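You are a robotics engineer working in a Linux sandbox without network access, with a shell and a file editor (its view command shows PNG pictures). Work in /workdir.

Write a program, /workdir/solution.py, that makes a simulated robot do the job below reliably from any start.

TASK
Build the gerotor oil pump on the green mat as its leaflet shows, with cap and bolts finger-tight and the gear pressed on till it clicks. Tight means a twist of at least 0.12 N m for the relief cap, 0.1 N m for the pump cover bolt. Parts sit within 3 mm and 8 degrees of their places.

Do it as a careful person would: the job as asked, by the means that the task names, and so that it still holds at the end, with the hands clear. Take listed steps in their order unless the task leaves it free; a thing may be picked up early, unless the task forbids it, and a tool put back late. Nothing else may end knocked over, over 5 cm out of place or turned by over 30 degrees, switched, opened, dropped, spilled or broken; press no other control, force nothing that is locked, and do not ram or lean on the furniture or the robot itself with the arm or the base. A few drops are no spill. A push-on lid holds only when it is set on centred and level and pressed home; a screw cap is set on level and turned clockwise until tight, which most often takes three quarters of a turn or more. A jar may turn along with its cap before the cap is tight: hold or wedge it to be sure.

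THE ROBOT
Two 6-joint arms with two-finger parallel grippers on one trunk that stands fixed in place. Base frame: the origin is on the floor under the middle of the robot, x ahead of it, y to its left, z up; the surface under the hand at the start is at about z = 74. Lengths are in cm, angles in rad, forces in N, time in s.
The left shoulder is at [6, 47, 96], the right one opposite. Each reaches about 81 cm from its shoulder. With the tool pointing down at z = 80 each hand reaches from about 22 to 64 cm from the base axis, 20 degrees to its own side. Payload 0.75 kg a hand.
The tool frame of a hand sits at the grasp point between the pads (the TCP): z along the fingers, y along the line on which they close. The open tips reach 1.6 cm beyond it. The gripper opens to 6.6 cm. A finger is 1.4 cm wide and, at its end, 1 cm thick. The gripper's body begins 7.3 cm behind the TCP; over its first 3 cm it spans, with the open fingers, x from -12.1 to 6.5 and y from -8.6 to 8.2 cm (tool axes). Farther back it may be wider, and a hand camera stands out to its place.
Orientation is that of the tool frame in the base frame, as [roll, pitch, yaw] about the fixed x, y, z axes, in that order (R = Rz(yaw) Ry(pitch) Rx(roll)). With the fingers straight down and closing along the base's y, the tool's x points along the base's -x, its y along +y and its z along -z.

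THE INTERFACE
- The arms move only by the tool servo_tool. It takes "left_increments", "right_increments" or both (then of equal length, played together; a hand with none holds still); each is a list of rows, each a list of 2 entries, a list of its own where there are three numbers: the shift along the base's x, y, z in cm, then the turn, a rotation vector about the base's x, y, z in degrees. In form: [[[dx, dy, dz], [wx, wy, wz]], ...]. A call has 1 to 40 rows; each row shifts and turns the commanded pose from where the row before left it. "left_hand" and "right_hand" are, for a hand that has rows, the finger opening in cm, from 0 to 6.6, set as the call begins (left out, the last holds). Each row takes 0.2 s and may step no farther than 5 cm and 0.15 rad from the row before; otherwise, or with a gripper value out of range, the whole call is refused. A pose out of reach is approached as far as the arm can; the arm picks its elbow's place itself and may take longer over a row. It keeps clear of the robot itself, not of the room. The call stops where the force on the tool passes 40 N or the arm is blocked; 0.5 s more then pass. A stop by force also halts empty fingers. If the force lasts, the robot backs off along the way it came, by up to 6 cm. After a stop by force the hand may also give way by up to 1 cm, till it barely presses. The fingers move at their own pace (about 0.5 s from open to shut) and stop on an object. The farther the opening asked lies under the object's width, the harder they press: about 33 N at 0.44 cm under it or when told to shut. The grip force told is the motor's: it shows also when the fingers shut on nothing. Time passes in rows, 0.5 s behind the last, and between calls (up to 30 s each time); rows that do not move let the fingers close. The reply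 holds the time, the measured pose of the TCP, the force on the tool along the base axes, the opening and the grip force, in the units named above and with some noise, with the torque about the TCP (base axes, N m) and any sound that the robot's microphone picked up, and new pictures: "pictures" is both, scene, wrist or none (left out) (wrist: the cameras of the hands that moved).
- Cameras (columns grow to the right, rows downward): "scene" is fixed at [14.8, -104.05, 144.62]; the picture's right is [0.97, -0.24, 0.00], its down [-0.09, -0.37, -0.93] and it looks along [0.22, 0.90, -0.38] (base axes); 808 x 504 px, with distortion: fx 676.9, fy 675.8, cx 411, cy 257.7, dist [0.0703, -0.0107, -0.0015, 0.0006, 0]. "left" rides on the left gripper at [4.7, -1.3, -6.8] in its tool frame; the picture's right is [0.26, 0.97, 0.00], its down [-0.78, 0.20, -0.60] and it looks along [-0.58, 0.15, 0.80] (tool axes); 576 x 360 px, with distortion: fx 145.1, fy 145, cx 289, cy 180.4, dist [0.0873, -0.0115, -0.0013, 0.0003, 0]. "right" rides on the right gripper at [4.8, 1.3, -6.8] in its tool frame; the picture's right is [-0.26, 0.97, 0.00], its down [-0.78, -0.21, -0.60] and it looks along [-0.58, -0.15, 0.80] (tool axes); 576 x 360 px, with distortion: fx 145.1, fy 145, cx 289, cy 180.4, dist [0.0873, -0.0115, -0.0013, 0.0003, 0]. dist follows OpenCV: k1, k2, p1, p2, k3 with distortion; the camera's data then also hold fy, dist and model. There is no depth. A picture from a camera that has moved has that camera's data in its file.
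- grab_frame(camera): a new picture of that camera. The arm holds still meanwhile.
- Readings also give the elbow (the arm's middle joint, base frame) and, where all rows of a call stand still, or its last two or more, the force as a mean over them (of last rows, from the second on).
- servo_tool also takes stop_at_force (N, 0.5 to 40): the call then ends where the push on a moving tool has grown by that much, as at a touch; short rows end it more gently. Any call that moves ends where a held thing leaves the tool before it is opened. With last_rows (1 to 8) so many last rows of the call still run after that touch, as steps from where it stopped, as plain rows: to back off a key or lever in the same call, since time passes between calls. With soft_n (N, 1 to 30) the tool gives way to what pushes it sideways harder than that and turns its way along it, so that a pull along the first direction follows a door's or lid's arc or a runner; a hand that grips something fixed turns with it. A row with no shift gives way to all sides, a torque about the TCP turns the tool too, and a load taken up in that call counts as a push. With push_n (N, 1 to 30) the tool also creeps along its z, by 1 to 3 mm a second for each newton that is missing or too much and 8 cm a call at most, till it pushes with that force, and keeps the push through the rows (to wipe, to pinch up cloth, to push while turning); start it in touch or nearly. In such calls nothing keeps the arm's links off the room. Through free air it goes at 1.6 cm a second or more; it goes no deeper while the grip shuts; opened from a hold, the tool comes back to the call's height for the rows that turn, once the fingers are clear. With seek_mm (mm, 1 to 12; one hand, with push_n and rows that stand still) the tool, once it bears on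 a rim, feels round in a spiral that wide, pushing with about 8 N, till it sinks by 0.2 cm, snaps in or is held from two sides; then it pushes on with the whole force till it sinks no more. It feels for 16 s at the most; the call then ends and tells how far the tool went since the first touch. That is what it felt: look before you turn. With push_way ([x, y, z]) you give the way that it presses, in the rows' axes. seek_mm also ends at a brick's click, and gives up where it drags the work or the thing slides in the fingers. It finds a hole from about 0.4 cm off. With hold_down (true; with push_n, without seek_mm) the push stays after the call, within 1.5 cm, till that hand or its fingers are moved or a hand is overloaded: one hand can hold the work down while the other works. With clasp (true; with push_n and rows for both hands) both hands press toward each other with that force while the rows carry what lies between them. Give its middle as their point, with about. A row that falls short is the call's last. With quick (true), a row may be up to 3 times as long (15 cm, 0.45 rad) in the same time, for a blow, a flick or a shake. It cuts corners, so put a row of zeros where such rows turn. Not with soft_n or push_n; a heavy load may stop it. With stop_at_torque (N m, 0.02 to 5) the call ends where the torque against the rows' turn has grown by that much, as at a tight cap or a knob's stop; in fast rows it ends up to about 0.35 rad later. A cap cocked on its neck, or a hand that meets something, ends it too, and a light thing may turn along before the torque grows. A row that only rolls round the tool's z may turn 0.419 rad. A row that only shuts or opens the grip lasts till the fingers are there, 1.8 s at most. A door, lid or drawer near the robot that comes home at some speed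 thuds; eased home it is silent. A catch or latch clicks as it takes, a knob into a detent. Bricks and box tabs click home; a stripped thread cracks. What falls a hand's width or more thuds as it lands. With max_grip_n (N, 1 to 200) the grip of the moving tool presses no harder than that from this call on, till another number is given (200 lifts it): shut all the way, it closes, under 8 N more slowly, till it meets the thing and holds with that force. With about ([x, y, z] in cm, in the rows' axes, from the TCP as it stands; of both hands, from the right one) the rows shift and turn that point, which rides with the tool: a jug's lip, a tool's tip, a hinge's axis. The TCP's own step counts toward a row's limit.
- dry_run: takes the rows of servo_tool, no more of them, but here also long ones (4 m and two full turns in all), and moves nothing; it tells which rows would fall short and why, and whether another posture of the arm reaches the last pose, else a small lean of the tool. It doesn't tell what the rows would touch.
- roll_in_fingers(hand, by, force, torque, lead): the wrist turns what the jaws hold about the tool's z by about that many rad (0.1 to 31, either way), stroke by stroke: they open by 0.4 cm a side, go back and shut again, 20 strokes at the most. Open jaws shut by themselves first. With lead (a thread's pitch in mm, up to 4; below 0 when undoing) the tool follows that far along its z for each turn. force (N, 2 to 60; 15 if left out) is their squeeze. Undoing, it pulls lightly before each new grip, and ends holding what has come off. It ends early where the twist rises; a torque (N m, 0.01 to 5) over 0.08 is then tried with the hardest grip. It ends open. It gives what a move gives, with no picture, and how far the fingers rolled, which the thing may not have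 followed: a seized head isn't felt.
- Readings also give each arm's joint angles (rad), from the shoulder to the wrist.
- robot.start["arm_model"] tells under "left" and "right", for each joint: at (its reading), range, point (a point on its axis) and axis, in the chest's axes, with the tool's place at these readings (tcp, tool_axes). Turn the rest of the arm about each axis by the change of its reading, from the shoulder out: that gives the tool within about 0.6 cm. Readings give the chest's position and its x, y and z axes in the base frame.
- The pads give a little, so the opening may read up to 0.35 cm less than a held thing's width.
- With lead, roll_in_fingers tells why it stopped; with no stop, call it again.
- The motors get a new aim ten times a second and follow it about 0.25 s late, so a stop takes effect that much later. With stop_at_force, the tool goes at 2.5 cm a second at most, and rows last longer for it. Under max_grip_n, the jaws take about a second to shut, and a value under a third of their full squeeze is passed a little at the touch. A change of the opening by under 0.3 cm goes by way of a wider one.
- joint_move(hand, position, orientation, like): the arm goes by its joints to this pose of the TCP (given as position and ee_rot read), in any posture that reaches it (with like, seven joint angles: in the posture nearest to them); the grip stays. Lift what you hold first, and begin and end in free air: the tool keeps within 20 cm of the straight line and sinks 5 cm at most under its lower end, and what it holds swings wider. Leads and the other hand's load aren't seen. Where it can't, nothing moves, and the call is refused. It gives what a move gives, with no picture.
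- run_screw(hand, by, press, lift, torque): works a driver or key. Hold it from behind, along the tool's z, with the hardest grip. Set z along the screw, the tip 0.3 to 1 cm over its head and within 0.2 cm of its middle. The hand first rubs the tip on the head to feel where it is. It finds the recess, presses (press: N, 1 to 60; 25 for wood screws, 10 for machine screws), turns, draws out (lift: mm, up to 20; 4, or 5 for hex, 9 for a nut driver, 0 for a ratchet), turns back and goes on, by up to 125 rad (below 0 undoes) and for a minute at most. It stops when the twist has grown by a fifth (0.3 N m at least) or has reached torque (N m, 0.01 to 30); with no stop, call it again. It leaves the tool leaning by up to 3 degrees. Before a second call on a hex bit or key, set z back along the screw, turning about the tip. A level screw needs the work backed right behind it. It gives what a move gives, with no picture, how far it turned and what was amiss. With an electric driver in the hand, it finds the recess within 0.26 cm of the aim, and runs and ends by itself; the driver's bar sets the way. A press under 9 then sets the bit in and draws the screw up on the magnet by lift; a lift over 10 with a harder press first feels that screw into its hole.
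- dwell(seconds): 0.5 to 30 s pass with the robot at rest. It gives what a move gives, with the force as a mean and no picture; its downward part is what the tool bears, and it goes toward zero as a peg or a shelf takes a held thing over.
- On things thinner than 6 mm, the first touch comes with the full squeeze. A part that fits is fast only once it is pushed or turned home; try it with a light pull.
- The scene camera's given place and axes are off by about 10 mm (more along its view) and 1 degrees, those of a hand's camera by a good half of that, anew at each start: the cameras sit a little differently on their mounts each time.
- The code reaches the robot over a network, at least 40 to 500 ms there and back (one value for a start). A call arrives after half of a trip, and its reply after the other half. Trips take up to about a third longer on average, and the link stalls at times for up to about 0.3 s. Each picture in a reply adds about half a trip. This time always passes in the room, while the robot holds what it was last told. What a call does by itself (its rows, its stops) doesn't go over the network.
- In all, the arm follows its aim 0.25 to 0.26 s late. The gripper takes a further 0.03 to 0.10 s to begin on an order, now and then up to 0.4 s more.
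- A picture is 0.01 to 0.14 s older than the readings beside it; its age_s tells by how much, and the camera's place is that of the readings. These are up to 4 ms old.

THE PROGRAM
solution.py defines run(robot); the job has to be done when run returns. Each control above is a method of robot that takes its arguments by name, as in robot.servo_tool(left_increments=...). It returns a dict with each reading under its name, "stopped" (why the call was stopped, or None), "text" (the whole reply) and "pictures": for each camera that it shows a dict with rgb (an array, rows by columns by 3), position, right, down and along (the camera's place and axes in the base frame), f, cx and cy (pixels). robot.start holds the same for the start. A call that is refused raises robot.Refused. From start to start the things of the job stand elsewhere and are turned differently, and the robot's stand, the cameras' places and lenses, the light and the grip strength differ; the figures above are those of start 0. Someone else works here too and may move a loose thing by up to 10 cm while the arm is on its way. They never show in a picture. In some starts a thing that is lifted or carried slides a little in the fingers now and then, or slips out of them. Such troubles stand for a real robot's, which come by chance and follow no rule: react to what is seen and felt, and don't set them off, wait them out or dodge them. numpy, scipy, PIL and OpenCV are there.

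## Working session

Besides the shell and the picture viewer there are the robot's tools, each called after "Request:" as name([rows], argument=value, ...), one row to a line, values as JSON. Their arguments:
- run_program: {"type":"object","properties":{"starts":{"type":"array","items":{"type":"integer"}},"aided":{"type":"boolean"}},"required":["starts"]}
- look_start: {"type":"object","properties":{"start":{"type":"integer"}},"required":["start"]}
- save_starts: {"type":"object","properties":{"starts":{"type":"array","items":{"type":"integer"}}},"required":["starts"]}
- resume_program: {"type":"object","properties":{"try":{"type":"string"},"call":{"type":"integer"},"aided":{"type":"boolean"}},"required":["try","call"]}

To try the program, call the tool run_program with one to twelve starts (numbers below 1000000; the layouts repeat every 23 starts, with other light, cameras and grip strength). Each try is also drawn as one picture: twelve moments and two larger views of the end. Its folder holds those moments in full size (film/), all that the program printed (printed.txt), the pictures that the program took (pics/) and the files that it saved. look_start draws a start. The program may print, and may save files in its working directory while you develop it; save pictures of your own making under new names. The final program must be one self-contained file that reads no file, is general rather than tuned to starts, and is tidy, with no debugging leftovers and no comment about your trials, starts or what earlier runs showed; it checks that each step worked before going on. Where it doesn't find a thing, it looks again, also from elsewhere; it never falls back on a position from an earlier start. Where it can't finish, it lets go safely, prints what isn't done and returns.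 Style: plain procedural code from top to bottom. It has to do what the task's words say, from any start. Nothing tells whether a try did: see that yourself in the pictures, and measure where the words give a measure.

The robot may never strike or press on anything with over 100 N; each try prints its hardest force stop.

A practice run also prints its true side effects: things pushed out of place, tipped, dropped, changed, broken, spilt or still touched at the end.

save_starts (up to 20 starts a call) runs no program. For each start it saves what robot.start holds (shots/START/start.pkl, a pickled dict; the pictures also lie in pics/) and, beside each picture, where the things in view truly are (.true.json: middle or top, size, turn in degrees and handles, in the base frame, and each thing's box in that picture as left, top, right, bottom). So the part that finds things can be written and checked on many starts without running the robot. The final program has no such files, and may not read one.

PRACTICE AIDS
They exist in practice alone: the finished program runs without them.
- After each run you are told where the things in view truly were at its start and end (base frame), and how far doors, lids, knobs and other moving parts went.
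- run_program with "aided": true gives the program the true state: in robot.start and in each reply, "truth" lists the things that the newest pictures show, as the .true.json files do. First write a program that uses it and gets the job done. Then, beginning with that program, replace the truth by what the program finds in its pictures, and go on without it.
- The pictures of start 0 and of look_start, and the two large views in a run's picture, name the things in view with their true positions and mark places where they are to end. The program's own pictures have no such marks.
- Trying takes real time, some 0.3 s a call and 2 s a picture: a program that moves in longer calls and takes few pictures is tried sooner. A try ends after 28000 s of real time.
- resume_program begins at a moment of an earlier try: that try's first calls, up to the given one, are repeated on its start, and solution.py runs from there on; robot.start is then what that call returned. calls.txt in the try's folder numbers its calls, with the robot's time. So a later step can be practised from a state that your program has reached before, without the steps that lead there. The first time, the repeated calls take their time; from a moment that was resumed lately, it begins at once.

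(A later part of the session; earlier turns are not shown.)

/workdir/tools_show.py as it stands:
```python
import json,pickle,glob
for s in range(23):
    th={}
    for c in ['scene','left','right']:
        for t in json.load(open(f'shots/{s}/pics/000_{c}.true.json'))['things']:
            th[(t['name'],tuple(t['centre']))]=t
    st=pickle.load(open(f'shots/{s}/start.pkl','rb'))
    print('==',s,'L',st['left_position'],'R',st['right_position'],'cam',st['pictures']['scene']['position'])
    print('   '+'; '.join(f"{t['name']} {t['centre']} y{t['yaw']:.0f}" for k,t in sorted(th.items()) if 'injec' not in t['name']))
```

View /workdir/v/a.png

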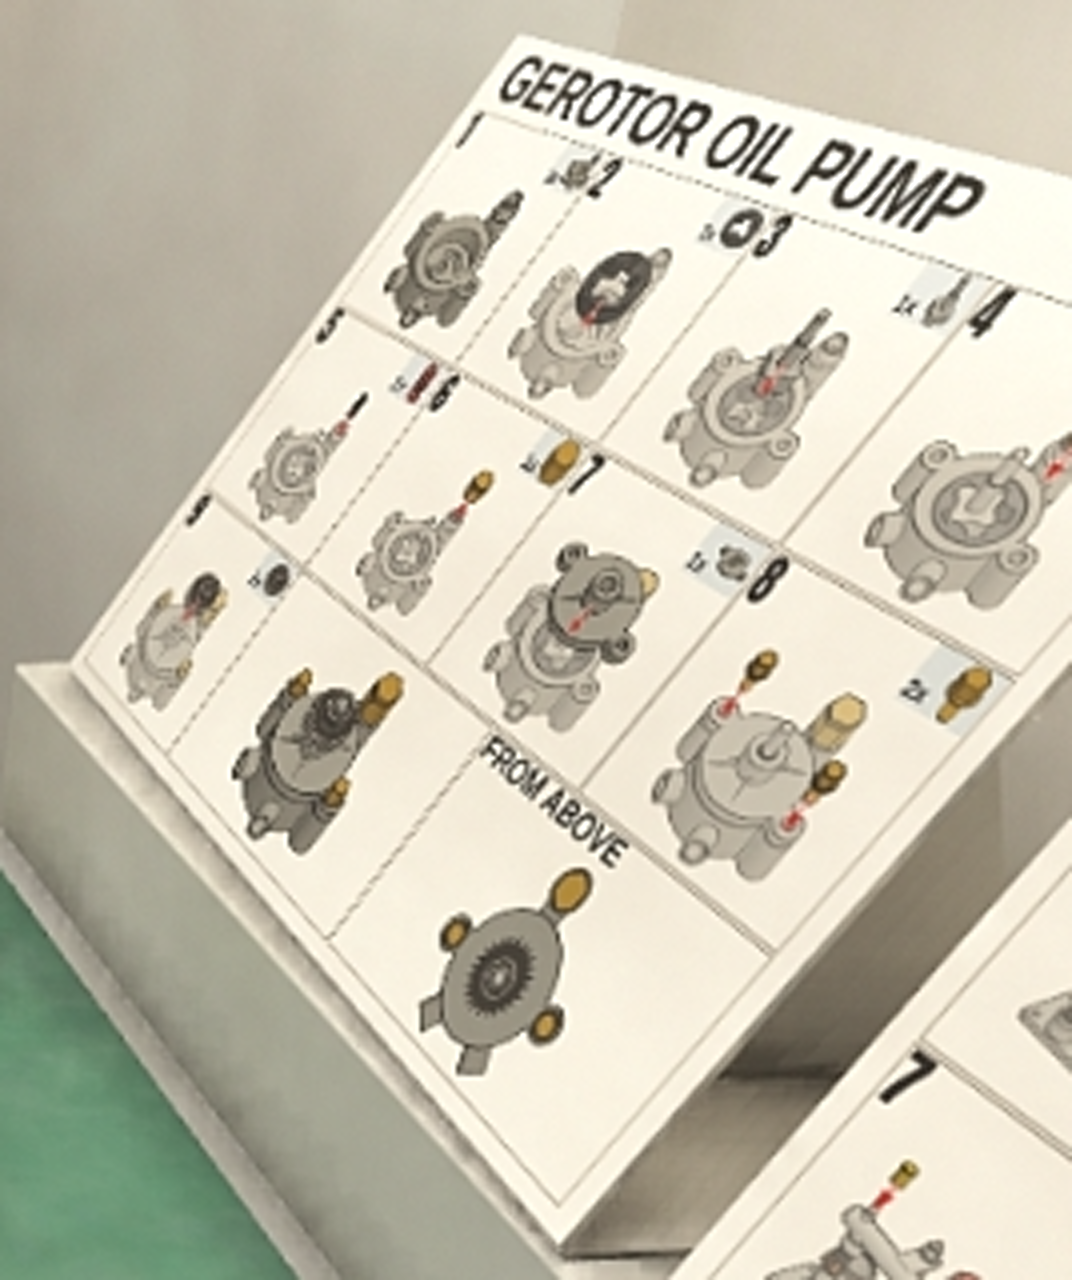

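View /workdir/v/b.png

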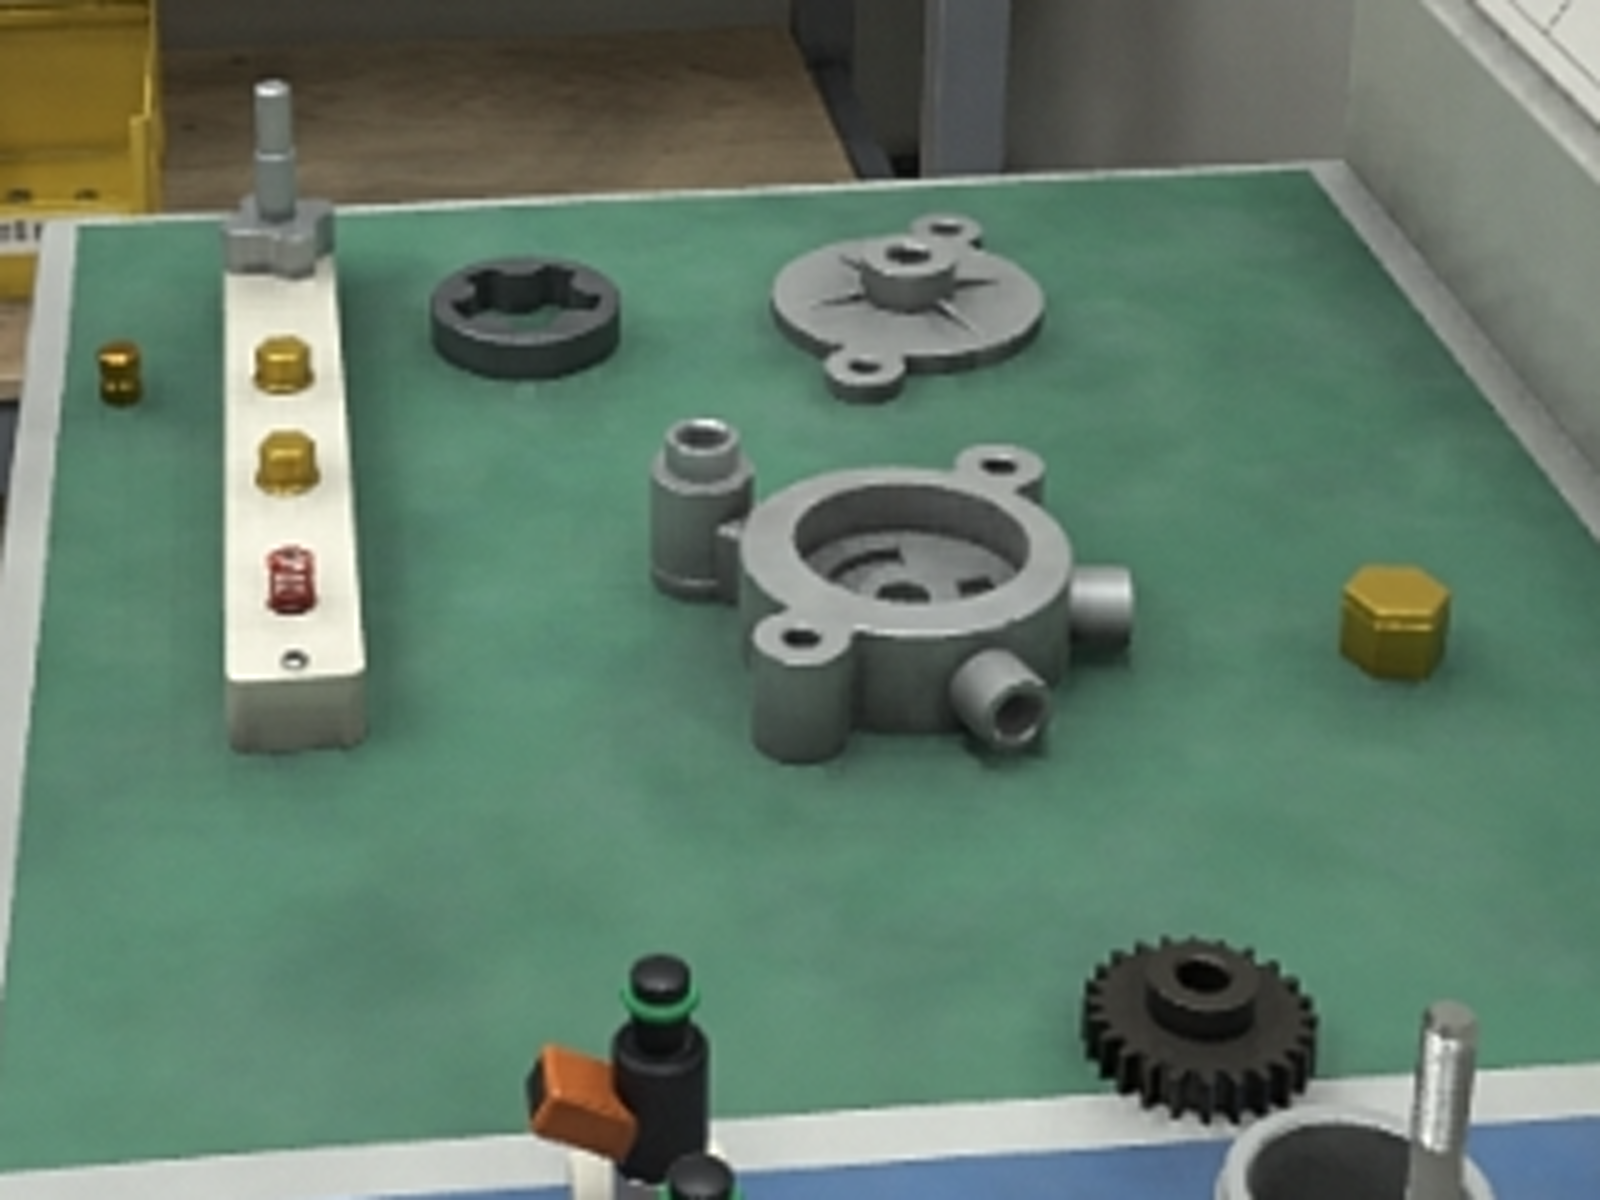

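View /workdir/v/sc2.png

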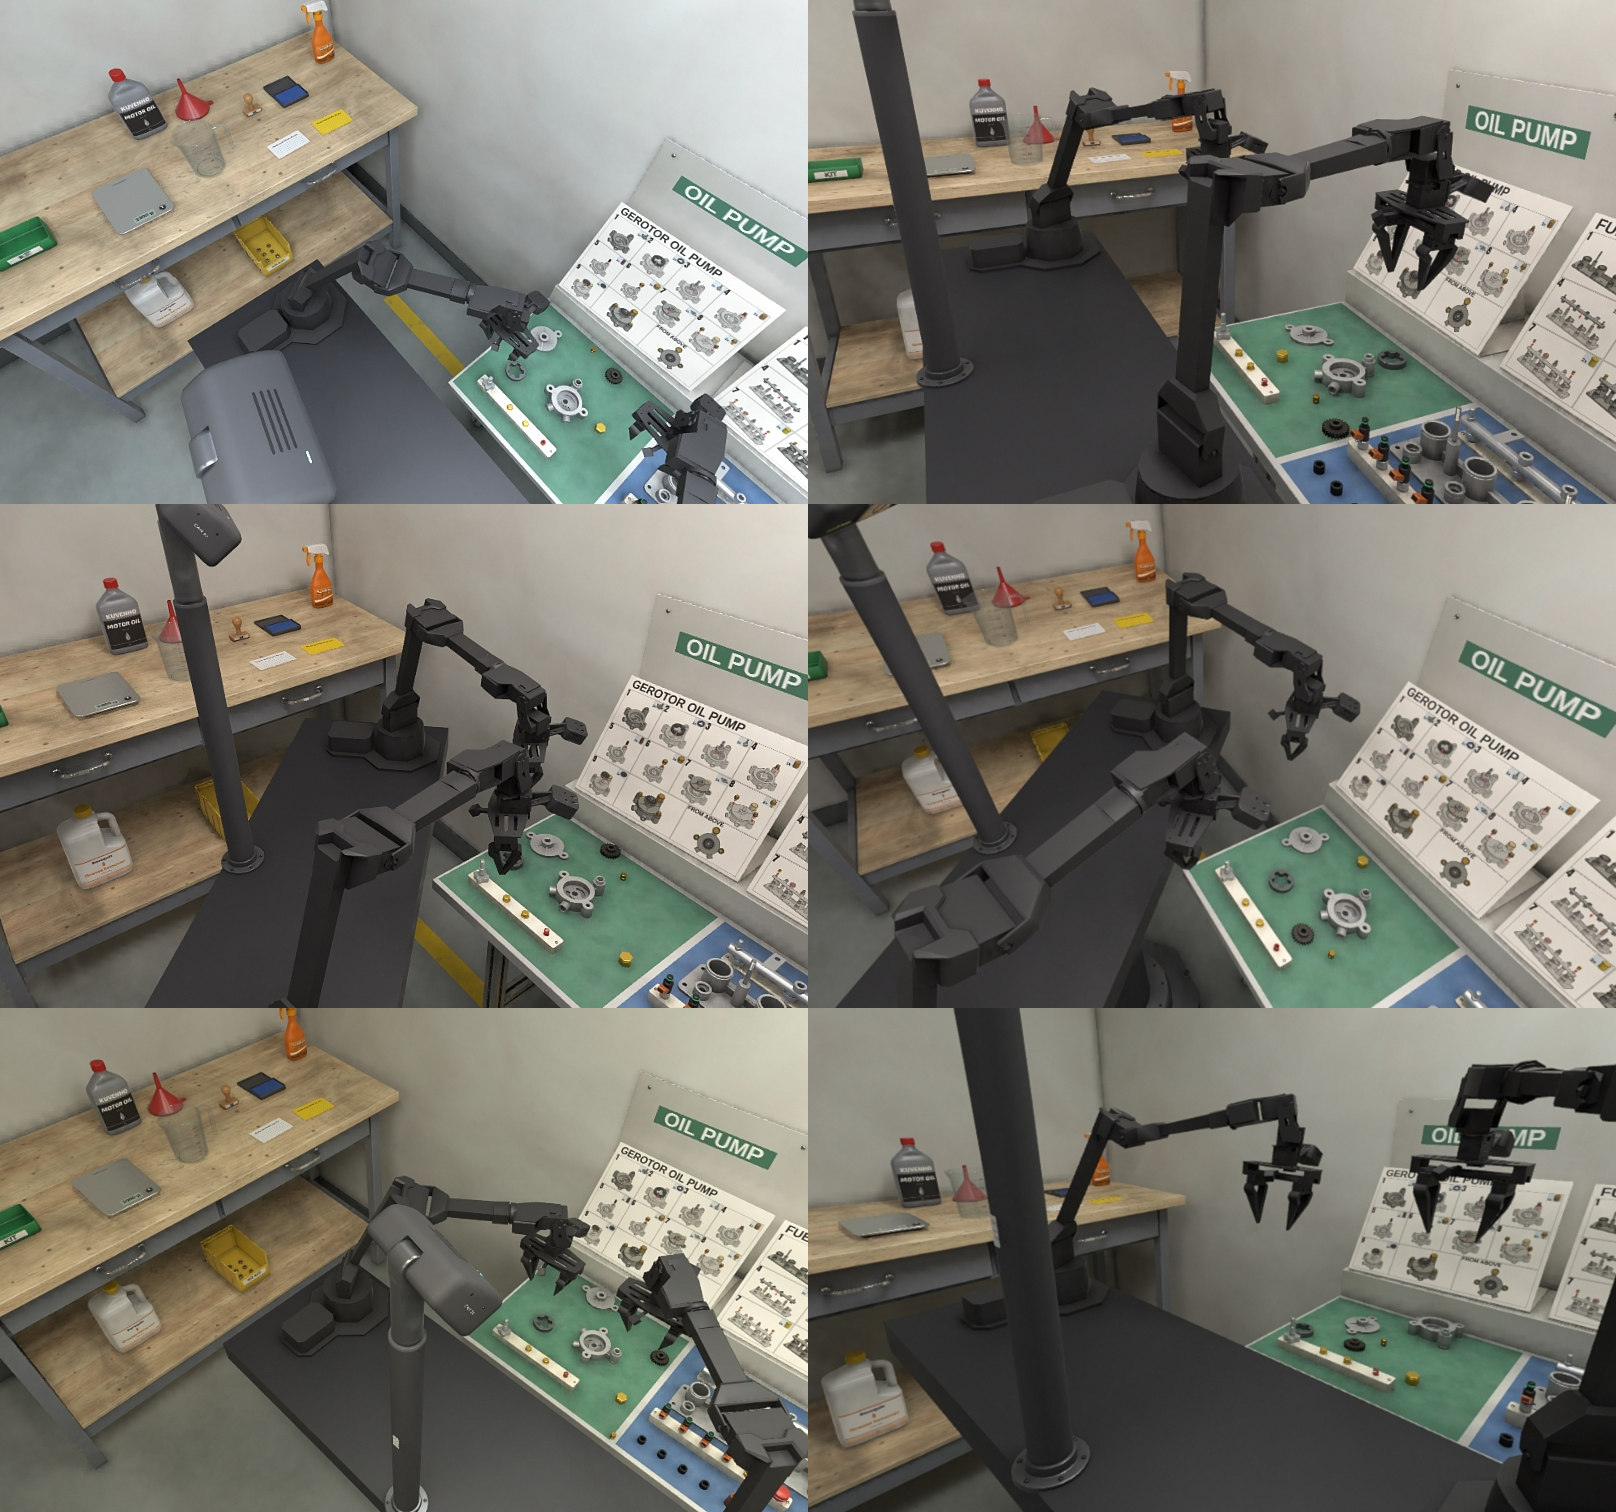

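```bash
cd /workdir; mkdir -p dev
cat > solution.py <<'E'
import numpy as np, pickle, os, sys, time
from scipy.spatial.transform import Rotation as Rot
def run(robot):
    print(os.getcwd(), os.path.exists('/workdir/dev'), sys.version, os.cpu_count())
    print([a for a in dir(robot) if not a.startswith('_')])
    s=robot.start
    print(s.get('truth'))
    def show(r,h='right'):
        print(r['time'],r[h+'_position'],r[h+'_ee_rot'],r[h+'_force'],r[h+'_ft_torque'],r[h+'_gripper_width'],r['stopped'])
    show(s)
    z=[[0,0,0],[0,0,0]]
    r=robot.servo_tool(right_increments=[z]*3); show(r); print(r['text']); print(r.keys())
    r=robot.servo_tool(right_increments=[z]*3); show(r)
    r=robot.servo_tool(right_increments=[[[0,2,-2],[0,0,0]]]*5); show(r)
    r=robot.servo_tool(right_increments=[z]*3); show(r)
    for i in range(6):
        r=robot.servo_tool(right_increments=[[[0.1,0,0],[0,0,0]]]); show(r)
    for i in range(6):
        r=robot.servo_tool(right_increments=[[[-0.1,0,0],[0,0,0]]]); show(r)
    for i in range(6):
        r=robot.servo_tool(right_increments=[[[0,0,0.1],[0,0,0]]]); show(r)
    for i in range(6):
        r=robot.servo_tool(right_increments=[[[0,0,-0.1],[0,0,0]]]); show(r)
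    r=robot.dry_run(right_increments=[[[20,10,-10],[0,0,0]]]); print(r)
    for w in (6.6,4,2,1,0):
        r=robot.servo_tool(right_increments=[z]*3,right_hand=w,pictures='wrist'); show(r)
    print(r['text']); print({k:v for k,v in r['pictures']['right'].items() if k!='rgb'}); print(r.get('truth'))
    r=robot.grab_frame(camera='left'); print(r['text'], r.keys())
E
```

```text
(no output)
```

Request:
run_program(starts=[0], aided=true)

```text
start 0: the program ran to its end; ended at 47 s after 35 calls; force stops 0; side effects: none; picture: runs/003_start0/film.png
truly, at the start (base frame, cm): pump body middle [50.9, -5.9, 76.0], turned 86.0 degrees; outer rotor middle [65.4, -5.4, 74.7], turned 160.0 degrees; inner rotor with shaft middle [37.5, 15.1, 78.2], turned -65.0 degrees; pump cover middle [62.2, 15.3, 75.0], turned -110.0 degrees; brass relief plunger middle [58.8, -18.2, 74.8], turned 1.0 degrees; red relief spring middle [37.5, -4.5, 76.1], turned -90.0 degrees; pump cover bolt middle [37.5, 7.0, 75.8], turned -90.0 degrees; pump cover bolt middle [37.5, 1.5, 75.8], turned -90.0 degrees; relief cap middle [44.1, -16.2, 74.9], turned 18.0 degrees; drive gear middle [46.5, 9.9, 74.9], turned -49.0 degrees; fuel injector middle [42.8, -27.2, 78.3], turned -90.0 degrees; fuel injector middle [42.8, -32.2, 78.3], turned -90.0 degrees; fuel injector middle [42.8, -37.2, 78.3], turned -90.0 degrees; injector grommet middle [36.0, -26.8, 74.7], turned -90.0 degrees; fuel injector middle [42.8, -42.2, 78.3], turned -90.0 degrees; injector grommet middle [36.0, -31.8, 74.7], turned -90.0 degrees
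truly, at the end (base frame, cm): pump body middle [50.9, -5.9, 76.0], turned 86.0 degrees; outer rotor middle [65.4, -5.4, 74.7], turned 160.0 degrees; inner rotor with shaft middle [37.5, 15.1, 78.2], turned -65.0 degrees; pump cover middle [62.2, 15.3, 75.0], turned -110.0 degrees; brass relief plunger middle [58.8, -18.2, 74.8], turned 1.0 degrees; red relief spring middle [37.5, -4.5, 76.1], turned -90.0 degrees; pump cover bolt middle [37.5, 7.0, 75.8], turned -90.0 degrees; pump cover bolt middle [37.5, 1.5, 75.8], turned -90.0 degrees; relief cap middle [44.1, -16.2, 74.9], turned 18.0 degrees; drive gear middle [46.5, 9.9, 74.9], turned -49.0 degrees; fuel injector middle [42.8, -27.2, 78.3], turned -90.0 degrees; fuel injector middle [42.8, -32.2, 78.3], turned -90.0 degrees; injector grommet middle [36.0, -26.8, 74.7], turned -90.0 degrees; injector grommet middle [36.0, -31.8, 74.7], turned -90.0 degrees; fuel injector middle [42.8, -37.2, 78.3], turned -90.0 degrees; injector grommet middle [36.0, -36.8, 74.7], turned -90.0 degrees
 -0.0146]), 'down': array([ 0.7829, -0.1953,  0.5907]), 'along': array([ 0.5686, -0.1605, -0.8068]), 'f': 145.1, 'cx': 289.0, 'cy': 180.4, 'fy': 145.0, 'dist': array([ 0.0873, -0.0115, -0.0013,  0.0003,  0.    ]), 'model': 'radial', 'age_s': 0.018}
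[{'name': 'pump body', 'centre': [50.9, -5.9, 76.0], 'size': [12.0, 12.2, 4.1], 'yaw': 86.0, 'tilt': 0, 'foot_top_z': [74.0, 78.1]}, {'name': 'outer rotor', 'centre': [65.4, -5.4, 74.7], 'size': [5.5, 5.6, 1.4], 'yaw': 160.0, 'tilt': 0, 'foot_top_z': [74.0, 75.4]}, {'name': 'inner rotor with shaft', 'centre': [37.5, 15.1, 78.2], 'size': [3.6, 3.6, 6.6], 'yaw': -65.0, 'tilt': 0, 'foot_top_z': [74.9, 81.5]}, {'name': 'pump cover', 'centre': [62.2, 15.3, 75.0], 'size': [12.0, 8.0, 2.0], 'yaw': -110.0, 'tilt': 0, 'foot_top_z': [74.0, 76.0]}, {'name': 'brass relief plunger', 'centre': [58.8, -18.2, 74.8], 'size': [1.2, 1.2, 1.6], 'yaw': 1.0, 'tilt': 0, 'foot_top_z': [74.0, 75.6]}, {'name': 'red relief spring', 'centre': [37.5, -4.5, 76.1], 'size': [1.1, 1.1, 2.4], 'yaw': -90.0, 'tilt': 0, 'foot_top_z': [74.9, 77.3]}, {'name': 'pump cover bolt', 'centre': [37.5, 7.0, 75.8], 'size': [1.7, 1.7, 2.6], 'yaw': -90.0, 'tilt': 0, 'foot_top_z': [74.5, 77.1]}, {'name': 'pump cover bolt', 'centre': [37.5, 1.5, 75.8], 'size': [1.7, 1.7, 2.6], 'yaw': -90.0, 'tilt': 0, 'foot_top_z': [74.5, 77.1]}, {'name': 'relief cap', 'centre': [44.1, -16.2, 74.9], 'size': [2.2, 2.5, 1.9], 'yaw': 18.0, 'tilt': 0, 'foot_top_z': [74.0, 75.9]}, {'name': 'drive gear', 'centre': [46.5, 9.9, 74.9], 'size': [4.6, 4.6, 1.8], 'yaw': -49.0, 'tilt': 0, 'foot_top_z': [74.0, 75.8]}, {'name': 'fuel injector', 'centre': [42.8, -27.2, 78.3], 'size': [1.7, 3.2, 7.6], 'yaw': -90.0, 'tilt': 0, 'foot_top_z': [74.5, 82.1]}, {'name': 'fuel injector', 'centre': [42.8, -32.2, 78.3], 'size': [1.7, 3.2, 7.6], 'yaw': -90.0, 'tilt': 0, 'foot_top_z': [74.5, 82.1]}, {'name': 'injector grommet', 'centre': [36.0, -26.8, 74.7], 'size': [1.8, 1.7, 1.5], 'yaw': -90.0, 'tilt': 0, 'foot_top_z': [74.0, 75.5]}, {'name': 'injector grommet', 'centre':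 [36.0, -31.8, 74.7], 'size': [1.8, 1.7, 1.5], 'yaw': -90.0, 'tilt': 0, 'foot_top_z': [74.0, 75.5]}, {'name': 'fuel injector', 'centre': [42.8, -37.2, 78.3], 'size': [1.7, 3.2, 7.6], 'yaw': -90.0, 'tilt': 0, 'foot_top_z': [74.5, 82.1]}, {'name': 'injector grommet', 'centre': [36.0, -36.8, 74.7], 'size': [1.8, 1.7, 1.5], 'yaw': -90.0, 'tilt': 0, 'foot_top_z': [74.0, 75.5]}]
taken dict_keys(['stopped', 'text', 'taken', 'truth', 'pictures'])
```

```bash
cd /workdir; ls -R runs/003_start0 | head -50; cut -c1-300 runs/003_start0/printed.txt; cat runs/003_start0/calls.txt | head -5
```

```text
runs/003_start0:
calls.txt
film
film.png
pics
printed.txt
solution.py

runs/003_start0/film:
00_0s.png
01_7s.png
02_7s.png
03_13s.png
04_19s.png
05_25s.png
06_25s.png
07_31s.png
08_36s.png
09_42s.png
10_42s.png
11_47s.png

runs/003_start0/pics:
000_left.json
000_left.png
000_right.json
000_right.png
000_scene.json
000_scene.png
036_right.json
036_right.png
037_right.json
037_right.png
038_right.json
038_right.png
040_right.json
040_right.png
041_right.json
041_right.png
042_left.json
042_left.png
/workdir/runs/003_start0 True 3.13.15 (main, Aug  5 2026, 12:25:43) [GCC 15.3.0] 2
['Refused', 'start']
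[{'name': 'pump body', 'centre': [50.9, -5.9, 76.0], 'size': [12.0, 12.2, 4.1], 'yaw': 86.0, 'tilt': 0, 'foot_top_z': [74.0, 78.1]}, {'name': 'outer rotor', 'centre': [65.4, -5.4, 74.7], 'size': [5.5, 5.6, 1.4], 'yaw': 160.0, 'tilt': 0, 'foot_top_z': [74.0, 75.4]}, {'name': 'inner rotor with shaft',
0.0 [42.11, -26.24, 103.4] [-3.136, -0.01, -3.14] [1.0, -0.2, -0.4] [-0.01, 0.0, 0.01] 6.58 None
1.4 [42.14, -26.22, 103.38] [-3.136, -0.009, -3.14] [5.8, 3.0, 4.1] [-0.14, 0.23, -0.01] 6.58 None
time: 1.4
left_position: [28.11, 7.31, 105.84]
left_ee_rot: [3.132, -0.003, -3.141]
left_force: [0.7, -1.8, 0.7]
left_mean force: [0.83, -0.96, 1.33]
left_ft_torque: [0.24, 0.18, 0.0]
left_gripper_width: 6.62
left_gripper_force: 0.0
left_joint angles: [1.063, 0.351, 0.0, 1.098, 0.0, 1.705, 1.061]
left_elbow: [13.7, 33.03, 122.2]
right_position: [42.14, -26.22, 103.38]
right_ee_rot: [-3.136, -0.009, -3.14]
right_force: [5.8, 3.0, 4.1]
right_mean force: [5.59, 3.16, 3.84]
right_ft_torque: [-0.14, 0.23, -0.01]
right_gripper_width: 6.58
right_gripper_force: 0.0
right_joint angles: [0.522, 0.204, 0.0, 1.395, 0.0, 1.553, 0.52]
right_elbow: [16.15, -41.24, 124.27]
right joints allow a turn about the tool's z of: [2.443, -3.491]
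chest position: [0.02, -0.01, 96.01]
chest axes: [[1.0, 0.0, 0.0], [0.0, 1.0, 0.0], [0.0, 0.0, 1.0]]
dict_keys(['stopped', 'text', 'time', 'left_position', 'left_ee_rot', 'left_force', 'left_mean force', 'left_ft_torque', 'left_gripper_width', 'left_gripper_force', 'left_joint angles', 'left_elbow', 'right_position', 'right_ee_rot', 'right_force', 'right_mean force', 'right_ft_torque', 'right_gripp
3.0 [42.13, -26.23, 103.36] [-3.136, -0.009, -3.14] [4.7, 2.4, 3.5] [-0.13, 0.2, 0.02] 6.58 None
4.9 [41.87, -16.78, 93.47] [-3.137, -0.007, -3.14] [-11.4, -9.5, -1.4] [-0.14, 0.25, 0.0] 6.58 None
6.5 [41.95, -16.68, 93.47] [-3.136, -0.005, -3.14] [-7.4, -7.4, 0.0] [-0.15, 0.28, 0.02] 6.58 None
7.8 [42.02, -16.64, 93.5] [-3.138, -0.004, -3.14] [-11.9, -9.5, -1.3] [0.03, 0.08, 0.02] 6.58 None
9.0 [42.12, -16.54, 93.53] [-3.138, -0.004, -3.14] [-12.2, -10.4, -2.6] [0.22, -0.14, -0.02] 6.58 None
10.2 [42.16, -16.51, 93.54] [-3.138, -0.005, -3.14] [-10.9, -8.6, -2.9] [0.26, -0.19, -0.04] 6.58 None
11.3 [42.25, -16.49, 93.54] [-3.136, -0.005, -3.14] [-12.8, -10.0, -2.7] [0.24, -0.14, -0.01] 6.58 None
12.5 [42.28, -16.43, 93.54] [-3.136, -0.005, -3.14] [-13.1, -10.4, -3.0] [0.25, -0.17, -0.02] 6.58 None
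13.7 [42.41, -16.34, 93.58] [-3.136, -0.005, -3.14] [-11.4, -9.2, -2.8] [0.22, -0.16, -0.05] 6.58 None
14.8 [42.42, -16.35, 93.59] [-3.136, -0.005, -3.14] [-9.9, -8.4, -2.4] [0.19, -0.18, -0.05] 6.58 None
16.1 [42.43, -16.34, 93.6] [-3.136, -0.005, -3.14] [0.9, 0.8, 2.7] [-0.08, 0.2, -0.02] 6.58 None
17.3 [42.42, -16.35, 93.58] [-3.136, -0.005, -3.14] [0.5, 0.6, 2.3] [-0.08, 0.16, -0.02] 6.58 None
18.5 [42.35, -16.37, 93.5] [-3.134, -0.007, -3.14] [6.5, 3.6, 3.9] [-0.11, 0.23, 0.04] 6.58 None
19.8 [42.24, -16.38, 93.31] [-3.133, -0.009, -3.14] [6.3, 5.1, 3.1] [-0.16, 0.25, 0.01] 6.58 None
20.9 [42.12, -16.32, 93.26] [-3.131, -0.01, -3.14] [7.2, 5.1, 2.4] [-0.14, 0.22, 0.03] 6.58 None
22.1 [42.03, -16.36, 93.18] [-3.129, -0.012, -3.14] [-1.1, -0.8, -0.8] [0.18, -0.13, 0.03] 6.58 None
23.3 [42.02, -16.37, 93.19] [-3.129, -0.014, -3.14] [1.3, 1.0, -1.2] [0.21, -0.18, -0.02] 6.58 None
24.5 [42.02, -16.37, 93.2] [-3.129, -0.014, -3.14] [2.4, 2.6, -1.2] [0.22, -0.16, 0.0] 6.58 None
25.7 [42.0, -16.39, 93.2] [-3.127, -0.014, -3.14] [5.0, 4.0, -0.5] [0.23, -0.21, 0.01] 6.58 None
26.9 [41.94, -16.42, 93.21] [-3.126, -0.018, -3.14] [0.6, 0.5, -2.4] [0.25, -0.16, -0.02] 6.58 None
28.1 [41.89, -16.45, 93.23] [-3.124, -0.019, -3.14] [-0.4, -1.1, -3.6] [0.23, -0.19, 0.01] 6.58 None
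29.3 [41.9, -16.44, 93.26] [-3.124, -0.018, -3.14] [-3.9, -4.1, -4.0] [0.21, -0.15, -0.01] 6.58 None
30.5 [41.92, -16.41, 93.26] [-3.126, -0.018, -3.14] [0.9, 1.2, -2.0] [0.01, 0.03, 0.01] 6.58 None
31.8 [41.93, -16.41, 93.27] [-3.126, -0.018, -3.14] [1.9, 1.6, 0.2] [-0.13, 0.18, 0.01] 6.58 None
33.0 [41.97, -16.38, 93.27] [-3.128, -0.016, -3.14] [7.3, 5.9, 2.9] [-0.14, 0.22, 0.0] 6.58 None
34.2 [41.96, -16.37, 93.28] [-3.128, -0.014, -3.14] [1.7, -0.6, -0.1] [-0.08, 0.18, 0.0] 6.58 None
35.4 [42.0, -16.32, 93.28] [-3.129, -0.012, -3.14] [2.6, 1.5, 1.7] [-0.13, 0.27, 0.01] 6.58 None
{'stopped': None, 'text': 'right hand would fall short: row 1 (row 1: the arm is stretched; short by 11.1 cm and 0.0 rad; no clear posture reaches the last pose from here)', 'right hand would fall short': 'row 1 (row 1: the arm is stretched; short by 11.1 cm and 0.0 rad; no clear posture reaches the
37.6 [42.01, -16.32, 93.26] [-3.129, -0.012, -3.14] [1.4, 1.2, 2.7] [-0.15, 0.21, 0.02] 6.58 None
39.6 [42.01, -16.34, 93.24] [-3.129, -0.01, -3.14] [1.5, 1.3, 0.9] [0.04, 0.15, 0.03] 4.02 None
41.7 [42.02, -16.36, 93.23] [-3.128, -0.009, -3.14] [0.6, 1.2, 1.0] [0.0, 0.11, -0.06] 1.98 None
43.7 [41.99, -16.31, 93.22] [-3.13, -0.01, -3.14] [2.0, 1.3, 0.3] [-0.01, 0.13, 0.0] 0.99 None
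46.0 [42.0, -16.33, 93.21] [-3.13, -0.01, -3.14] [1.9, 0.1, 1.1] [0.0, 0.14, 0.02] 0.0 None
time: 46.0
left_position: [28.09, 7.32, 105.82]
left_ee_rot: [3.132, -0.003, 3.14]
left_force: [0.4, -1.5, 0.3]
left_mean force: [0.65, -0.96, 0.35]
left_ft_torque: [0.0, 0.02, -0.06]
left_gripper_width: 6.62
left_gripper_force: 0.1
left_joint angles: [1.065, 0.349, 0.0, 1.101, -0.002, 1.703, 1.061]
left_elbow: [13.69, 33.06, 122.22]
right_position: [42.0, -16.33, 93.21]
right_ee_rot: [-3.13, -0.01, -3.14]
right_force: [1.9, 0.1, 1.1]
right_mean force: [1.88, 0.87, 0.89]
right_ft_torque: [0.0, 0.14, 0.02]
right_gripper_width: 0.0
right_gripper_force: 25.5
right_joint angles: [0.707, 0.454, 0.0, 1.36, -0.003, 1.346, 0.705]
right_elbow: [20.07, -35.2, 120.43]
right joints allow a turn about the tool's z of: [2.269, -3.665]
chest position: [0.02, -0.01, 96.01]
chest axes: [[1.0, 0.0, 0.0], [0.0, 1.0, 0.0], [0.0, 0.0, 1.0]]
{'position': array([ 37.37, -14.95,  99.96]), 'right': array([ 0.2523,  0.9675, -0.0146]), 'down': array([ 0.7829, -0.1953,  0.5907]), 'along': array([ 0.5686, -0.1605, -0.8068]), 'f': 145.1, 'cx': 289.0, 'cy': 180.4, 'fy': 145.0, 'dist': array([ 0.0873, -0.0115, -0.0013,  0.0003,  0.    ]), 'model'
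[{'name': 'pump body', 'centre': [50.9, -5.9, 76.0], 'size': [12.0, 12.2, 4.1], 'yaw': 86.0, 'tilt': 0, 'foot_top_z': [74.0, 78.1]}, {'name': 'outer rotor', 'centre': [65.4, -5.4, 74.7], 'size': [5.5, 5.6, 1.4], 'yaw': 160.0, 'tilt': 0, 'foot_top_z': [74.0, 75.4]}, {'name': 'inner rotor with shaft',
taken dict_keys(['stopped', 'text', 'taken', 'truth', 'pictures'])
1 1.4 s servo_tool
2 3.0 s servo_tool
3 4.9 s servo_tool
4 6.5 s servo_tool
5 7.8 s servo_tool
```

```bash
cd /workdir
cat > dev/ex.py <<'E'
import numpy as np, pickle, os, sys, time
from scipy.spatial.transform import Rotation as Rot
SH={'left':np.array([6,47,96.]),'right':np.array([6,-47,96.])}
class S: pass
def init(robot):
    S.robot=robot; S.last=robot.start; S.log=[]; S.model=robot.start.get('arm_model')
def pose(h,r=None):
    r=r or S.last
    return np.array(r[h+'_position'],float),Rot.from_euler('xyz',r[h+'_ee_rot']).as_matrix()
def call(name,tag='',**k):
    r=getattr(S.robot,name)(**k)
    if 'left_position' in r: S.last=r
    S.log.append((name,tag,k,r))
    return r
def save(): pickle.dump(S.log,open('log.pkl','wb'))
def ori(az,tilt=0.,roll=0.):
    """fingers down, camera looking toward azimuth az (deg); tilt outward; roll about tool z"""
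    D=np.diag([-1.,1,-1])
    return Rot.from_euler('z',az,degrees=True).as_matrix()@Rot.from_euler('y',-tilt,degrees=True).as_matrix()@D@Rot.from_euler('z',roll,degrees=True).as_matrix()
def azim(h,p): return np.degrees(np.arctan2(p[1]-SH[h][1],p[0]-SH[h][0]))
def goto(h,p,R=None,step=2.5,settle=2,tag='',**k):
    p0,R0=pose(h)
    d=np.array(p,float)-p0
    w=np.zeros(3) if R is None else Rot.from_matrix(R@R0.T).as_rotvec()
    n=int(min(40-settle,max(1,np.ceil(np.linalg.norm(d)/step),np.ceil(np.linalg.norm(w)/0.12))))
    rows=[[(d/n).tolist(),np.degrees(w/n).tolist()]]*n+[[[0,0,0],[0,0,0]]]*settle
    return call('servo_tool',tag,**{h+'_increments':rows},**k)
def show(h,r=None,t=''):
    r=r or S.last
    print(t,r['time'],r[h+'_position'],r[h+'_ee_rot'],'F',r[h+'_force'],'T',r[h+'_ft_torque'],'w',r[h+'_gripper_width'],r[h+'_gripper_force'],r['stopped'])
def truth(name,r=None):
    r=r or S.robot.start
    return [t for t in r['truth'] if t['name']==name]
E
cat > solution.py <<'E'
import sys; sys.path.insert(0,'/workdir/dev')
from ex import *
def run(robot):
    init(robot)
    T={t['name']:np.array(t['centre']) for t in robot.start['truth']}
    h='right'
    goto('left',[25,30,104],ori(-30))
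    try:
        b=T['pump body']
        for az in (-30,20,70,120):
            for z,back in ((84,0),(80,7)):
                d=np.array([np.cos(np.radians(az)),np.sin(np.radians(az)),0])
                goto(h,[*(b-d*back)[:2],88],ori(az))
                goto(h,[*(b-d*back)[:2],z+1],ori(az),pictures='wrist',tag=f'body{az}_{z}'); show(h)
                goto(h,[*(b-d*back)[:2],88],ori(az))
        for n in ('relief cap','brass relief plunger','red relief spring','drive gear','outer rotor'):
            p=T[n]
            az=azim(h,p); r=np.linalg.norm((p-SH[h])[:2]); tilt=np.degrees(np.arcsin(max(0,(r-57)/20)))
            if r>60: continue
            goto(h,[p[0],p[1],88],ori(az,tilt))
            goto(h,[p[0],p[1],82],ori(az,tilt),pictures='wrist',tag=n); show(h)
            goto(h,[p[0],p[1],79],ori(az,tilt),pictures='wrist',tag=n); show(h)
            goto(h,[p[0],p[1],88],ori(az,tilt))
        goto(h,[35,-25,104],ori(30))
        h='left'
        goto(h,[52,10,100],ori(0,20),pictures='wrist',tag='leaf');show(h)
        goto(h,[62,8,96],ori(0,35),pictures='wrist',tag='leaf');show(h)
        goto(h,[45,15,96],ori(-30,0))
        for n in ('inner rotor with shaft','pump cover bolt','drive gear','pump cover'):
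            p=T[n]
            az=azim(h,p); r=np.linalg.norm((p-SH[h])[:2]); tilt=np.degrees(np.arcsin(max(0,(r-57)/20)))
            zz=5 if 'inner' in n else 0
            goto(h,[p[0],p[1],88+zz],ori(az,tilt))
            goto(h,[p[0],p[1],82+zz],ori(az,tilt),pictures='wrist',tag=n); show(h)
            goto(h,[p[0],p[1],79+zz],ori(az,tilt),pictures='wrist',tag=n); show(h)
            goto(h,[p[0],p[1],88+zz],ori(az,tilt))
    finally: save()
    print('.'*1500)
E
```

```text
(no output)
```

Request:
run_program(starts=[16], aided=true)

```text
start 16: the program crashed; ended at 105 s after 53 calls; force stops 0; side effects: none; picture: runs/004_start16/film.png
truly, at the start (base frame, cm): pump body middle [46.2, -5.4, 76.0], turned -174.0 degrees; outer rotor middle [43.5, 9.7, 74.7], turned -19.0 degrees; inner rotor with shaft middle [32.5, 15.1, 78.2], turned -65.0 degrees; pump cover middle [62.2, 3.5, 75.0], turned -94.0 degrees; brass relief plunger middle [27.2, -21.5, 74.8], turned 50.0 degrees; red relief spring middle [32.5, -4.5, 76.1], turned -90.0 degrees; pump cover bolt middle [32.5, 7.0, 75.8], turned -90.0 degrees; pump cover bolt middle [32.5, 1.5, 75.8], turned -90.0 degrees; relief cap middle [37.3, -17.7, 74.9], turned 59.0 degrees; drive gear middle [55.3, -18.4, 74.9], turned -149.0 degrees; fuel injector middle [37.8, -27.2, 78.3], turned -90.0 degrees; fuel injector middle [37.8, -32.2, 78.3], turned -90.0 degrees; injector grommet middle [31.0, -26.8, 74.7], turned -90.0 degrees; fuel injector middle [37.8, -37.2, 78.3], turned -90.0 degrees; injector grommet middle [31.0, -31.8, 74.7], turned -90.0 degrees; injector grommet middle [31.0, -36.8, 74.7], turned -90.0 degrees
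truly, at the end (base frame, cm): pump body middle [46.2, -5.4, 76.0], turned -174.0 degrees; outer rotor middle [43.5, 9.7, 74.7], turned -19.0 degrees; inner rotor with shaft middle [32.5, 15.1, 78.2], turned -65.0 degrees; pump cover middle [62.2, 3.5, 75.0], turned -94.0 degrees; brass relief plunger middle [27.2, -21.5, 74.8], turned 50.0 degrees; red relief spring middle [32.5, -4.5, 76.1], turned -90.0 degrees; pump cover bolt middle [32.5, 7.0, 75.8], turned -90.0 degrees; pump cover bolt middle [32.5, 1.5, 75.8], turned -90.0 degrees; relief cap middle [37.3, -17.7, 74.9], turned 59.0 degrees; drive gear middle [55.3, -18.4, 74.9], turned -149.0 degrees; fuel injector middle [37.8, -27.2, 78.3], turned -90.0 degrees; fuel injector middle [37.8, -32.2, 78.3], turned -90.0 degrees; injector grommet middle [31.0, -26.8, 74.7], turned -90.0 degrees; fuel injector middle [37.8, -37.2, 78.3], turned -90.0 degrees; injector grommet middle [31.0, -31.8, 74.7], turned -90.0 degrees; fuel injector middle [37.8, -42.2, 78.3], turned -90.0 degrees
] [-3.14, 0.0, -2.128] F [2.3, 4.0, 4.3] T [-0.27, 0.19, -0.02] w 6.62 0.1 None
 74.8 [55.45, -18.25, 82.47] [3.136, 0.009, -2.618] F [4.7, 3.2, 3.8] T [-0.12, 0.34, -0.05] w 6.62 0.0 None
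 76.3 [55.3, -18.49, 78.95] [-3.14, 0.0, -2.618] F [5.3, 3.0, 4.4] T [-0.09, 0.31, -0.03] w 6.62 0.0 None
 85.5 [51.85, 9.99, 99.61] [3.136, 0.347, 3.135] F [-16.0, 16.4, -7.4] T [-0.26, -0.18, -0.16] w 6.57 0.0 None
 87.3 [59.7, 8.24, 97.19] [-3.126, 0.56, -3.138] F [-0.2, 1.0, 2.7] T [0.02, 0.2, 0.04] w 6.57 0.2 None
 93.7 [32.46, 15.01, 88.51] [-3.134, 0.031, 2.258] F [1.9, -2.1, 5.0] T [0.24, 0.29, 0.03] w 6.57 0.0 None
 95.2 [32.36, 15.12, 84.03] [3.138, 0.002, 2.26] F [2.1, -2.3, 6.1] T [0.25, 0.26, 0.01] w 6.57 0.1 None
 101.1 [32.72, 1.37, 82.47] [3.138, 0.012, 2.098] F [2.0, -2.9, 5.0] T [0.33, 0.11, 0.02] w 6.57 0.1 None
 102.6 [32.47, 1.53, 78.95] [-3.139, 0.004, 2.1] F [1.8, -2.8, 4.9] T [0.35, 0.13, 0.01] w 6.57 0.1 None
solution.py:31: RuntimeWarning: invalid value encountered in arcsin
  az=azim(h,p); r=np.linalg.norm((p-SH[h])[:2]); tilt=np.degrees(np.arcsin(max(0,(r-57)/20)))
  r = _umath_linalg.det(a, signature=signature)
Traceback (most recent call last):
  File "solution.py", line 33, in run
    goto(h,[p[0],p[1],88+zz],ori(az,tilt))
    ~~~~^^^^^^^^^^^^^^^^^^^^^^^^^^^^^^^^^^
  File "/workdir/dev/ex.py", line 24, in goto
    w=np.zeros(3) if R is None else Rot.from_matrix(R@R0.T).as_rotvec()
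                                    ~~~~~~~~~~~~~~~^^^^^^^^
  File "scipy/spatial/transform/_rotation.pyx", line 1159, in scipy.spatial.transform._rotation.Rotation.from_matrix
numpy.linalg.LinAlgError: SVD did not converge
```

```bash
cd /workdir; cat > dev/view.py <<'E'
import pickle,cv2,numpy as np,sys
def pics(run):
    out=[]
    for i,(name,tag,k,r) in enumerate(pickle.load(open(f'/workdir/runs/{run}/log.pkl','rb'))):
        for c,p in (r.get('pictures') or {}).items(): out.append((i,tag,c,p,r))
    return out
def mont(ims,cols,fn,labels=None):
    ims=[np.ascontiguousarray(i).copy() for i in ims]
    if labels:
        for im,l in zip(ims,labels): cv2.putText(im,str(l),(4,14),cv2.FONT_HERSHEY_SIMPLEX,0.5,(255,255,0),1)
    while len(ims)%cols: ims.append(np.zeros_like(ims[0]))
    m=np.vstack([np.hstack(ims[i:i+cols]) for i in range(0,len(ims),cols)])
    cv2.imwrite('/workdir/v/'+fn,m[...,::-1])
def crop(im,x0,y0,x1,y1,s):
    return cv2.resize(im[y0:y1,x0:x1],None,fx=s,fy=s,interpolation=cv2.INTER_CUBIC)
E
cd dev; python3 -c "
from view import *
P=pics('004_start16')
print([(i,p[1]) for i,p in enumerate(P)])
mont([p[3]['rgb'] for p in P[:8]]+[P[17][3]['rgb']],3,'a.png',[p[1] for p in P])
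mont([crop(p[3]['rgb'],190,40,390,240,2.6) for p in P[8:16]+P[18:]],4,'b.png',[p[1] for p in P[8:16]+P[18:]])
"
```

```text
[(0, 'body-30_84'), (1, 'body-30_80'), (2, 'body20_84'), (3, 'body20_80'), (4, 'body70_84'), (5, 'body70_80'), (6, 'body120_84'), (7, 'body120_80'), (8, 'relief cap'), (9, 'relief cap'), (10, 'brass relief plunger'), (11, 'brass relief plunger'), (12, 'red relief spring'), (13, 'red relief spring'), (14, 'drive gear'), (15, 'drive gear'), (16, 'leaf'), (17, 'leaf'), (18, 'inner rotor with shaft'), (19, 'inner rotor with shaft'), (20, 'pump cover bolt'), (21, 'pump cover bolt')]
```

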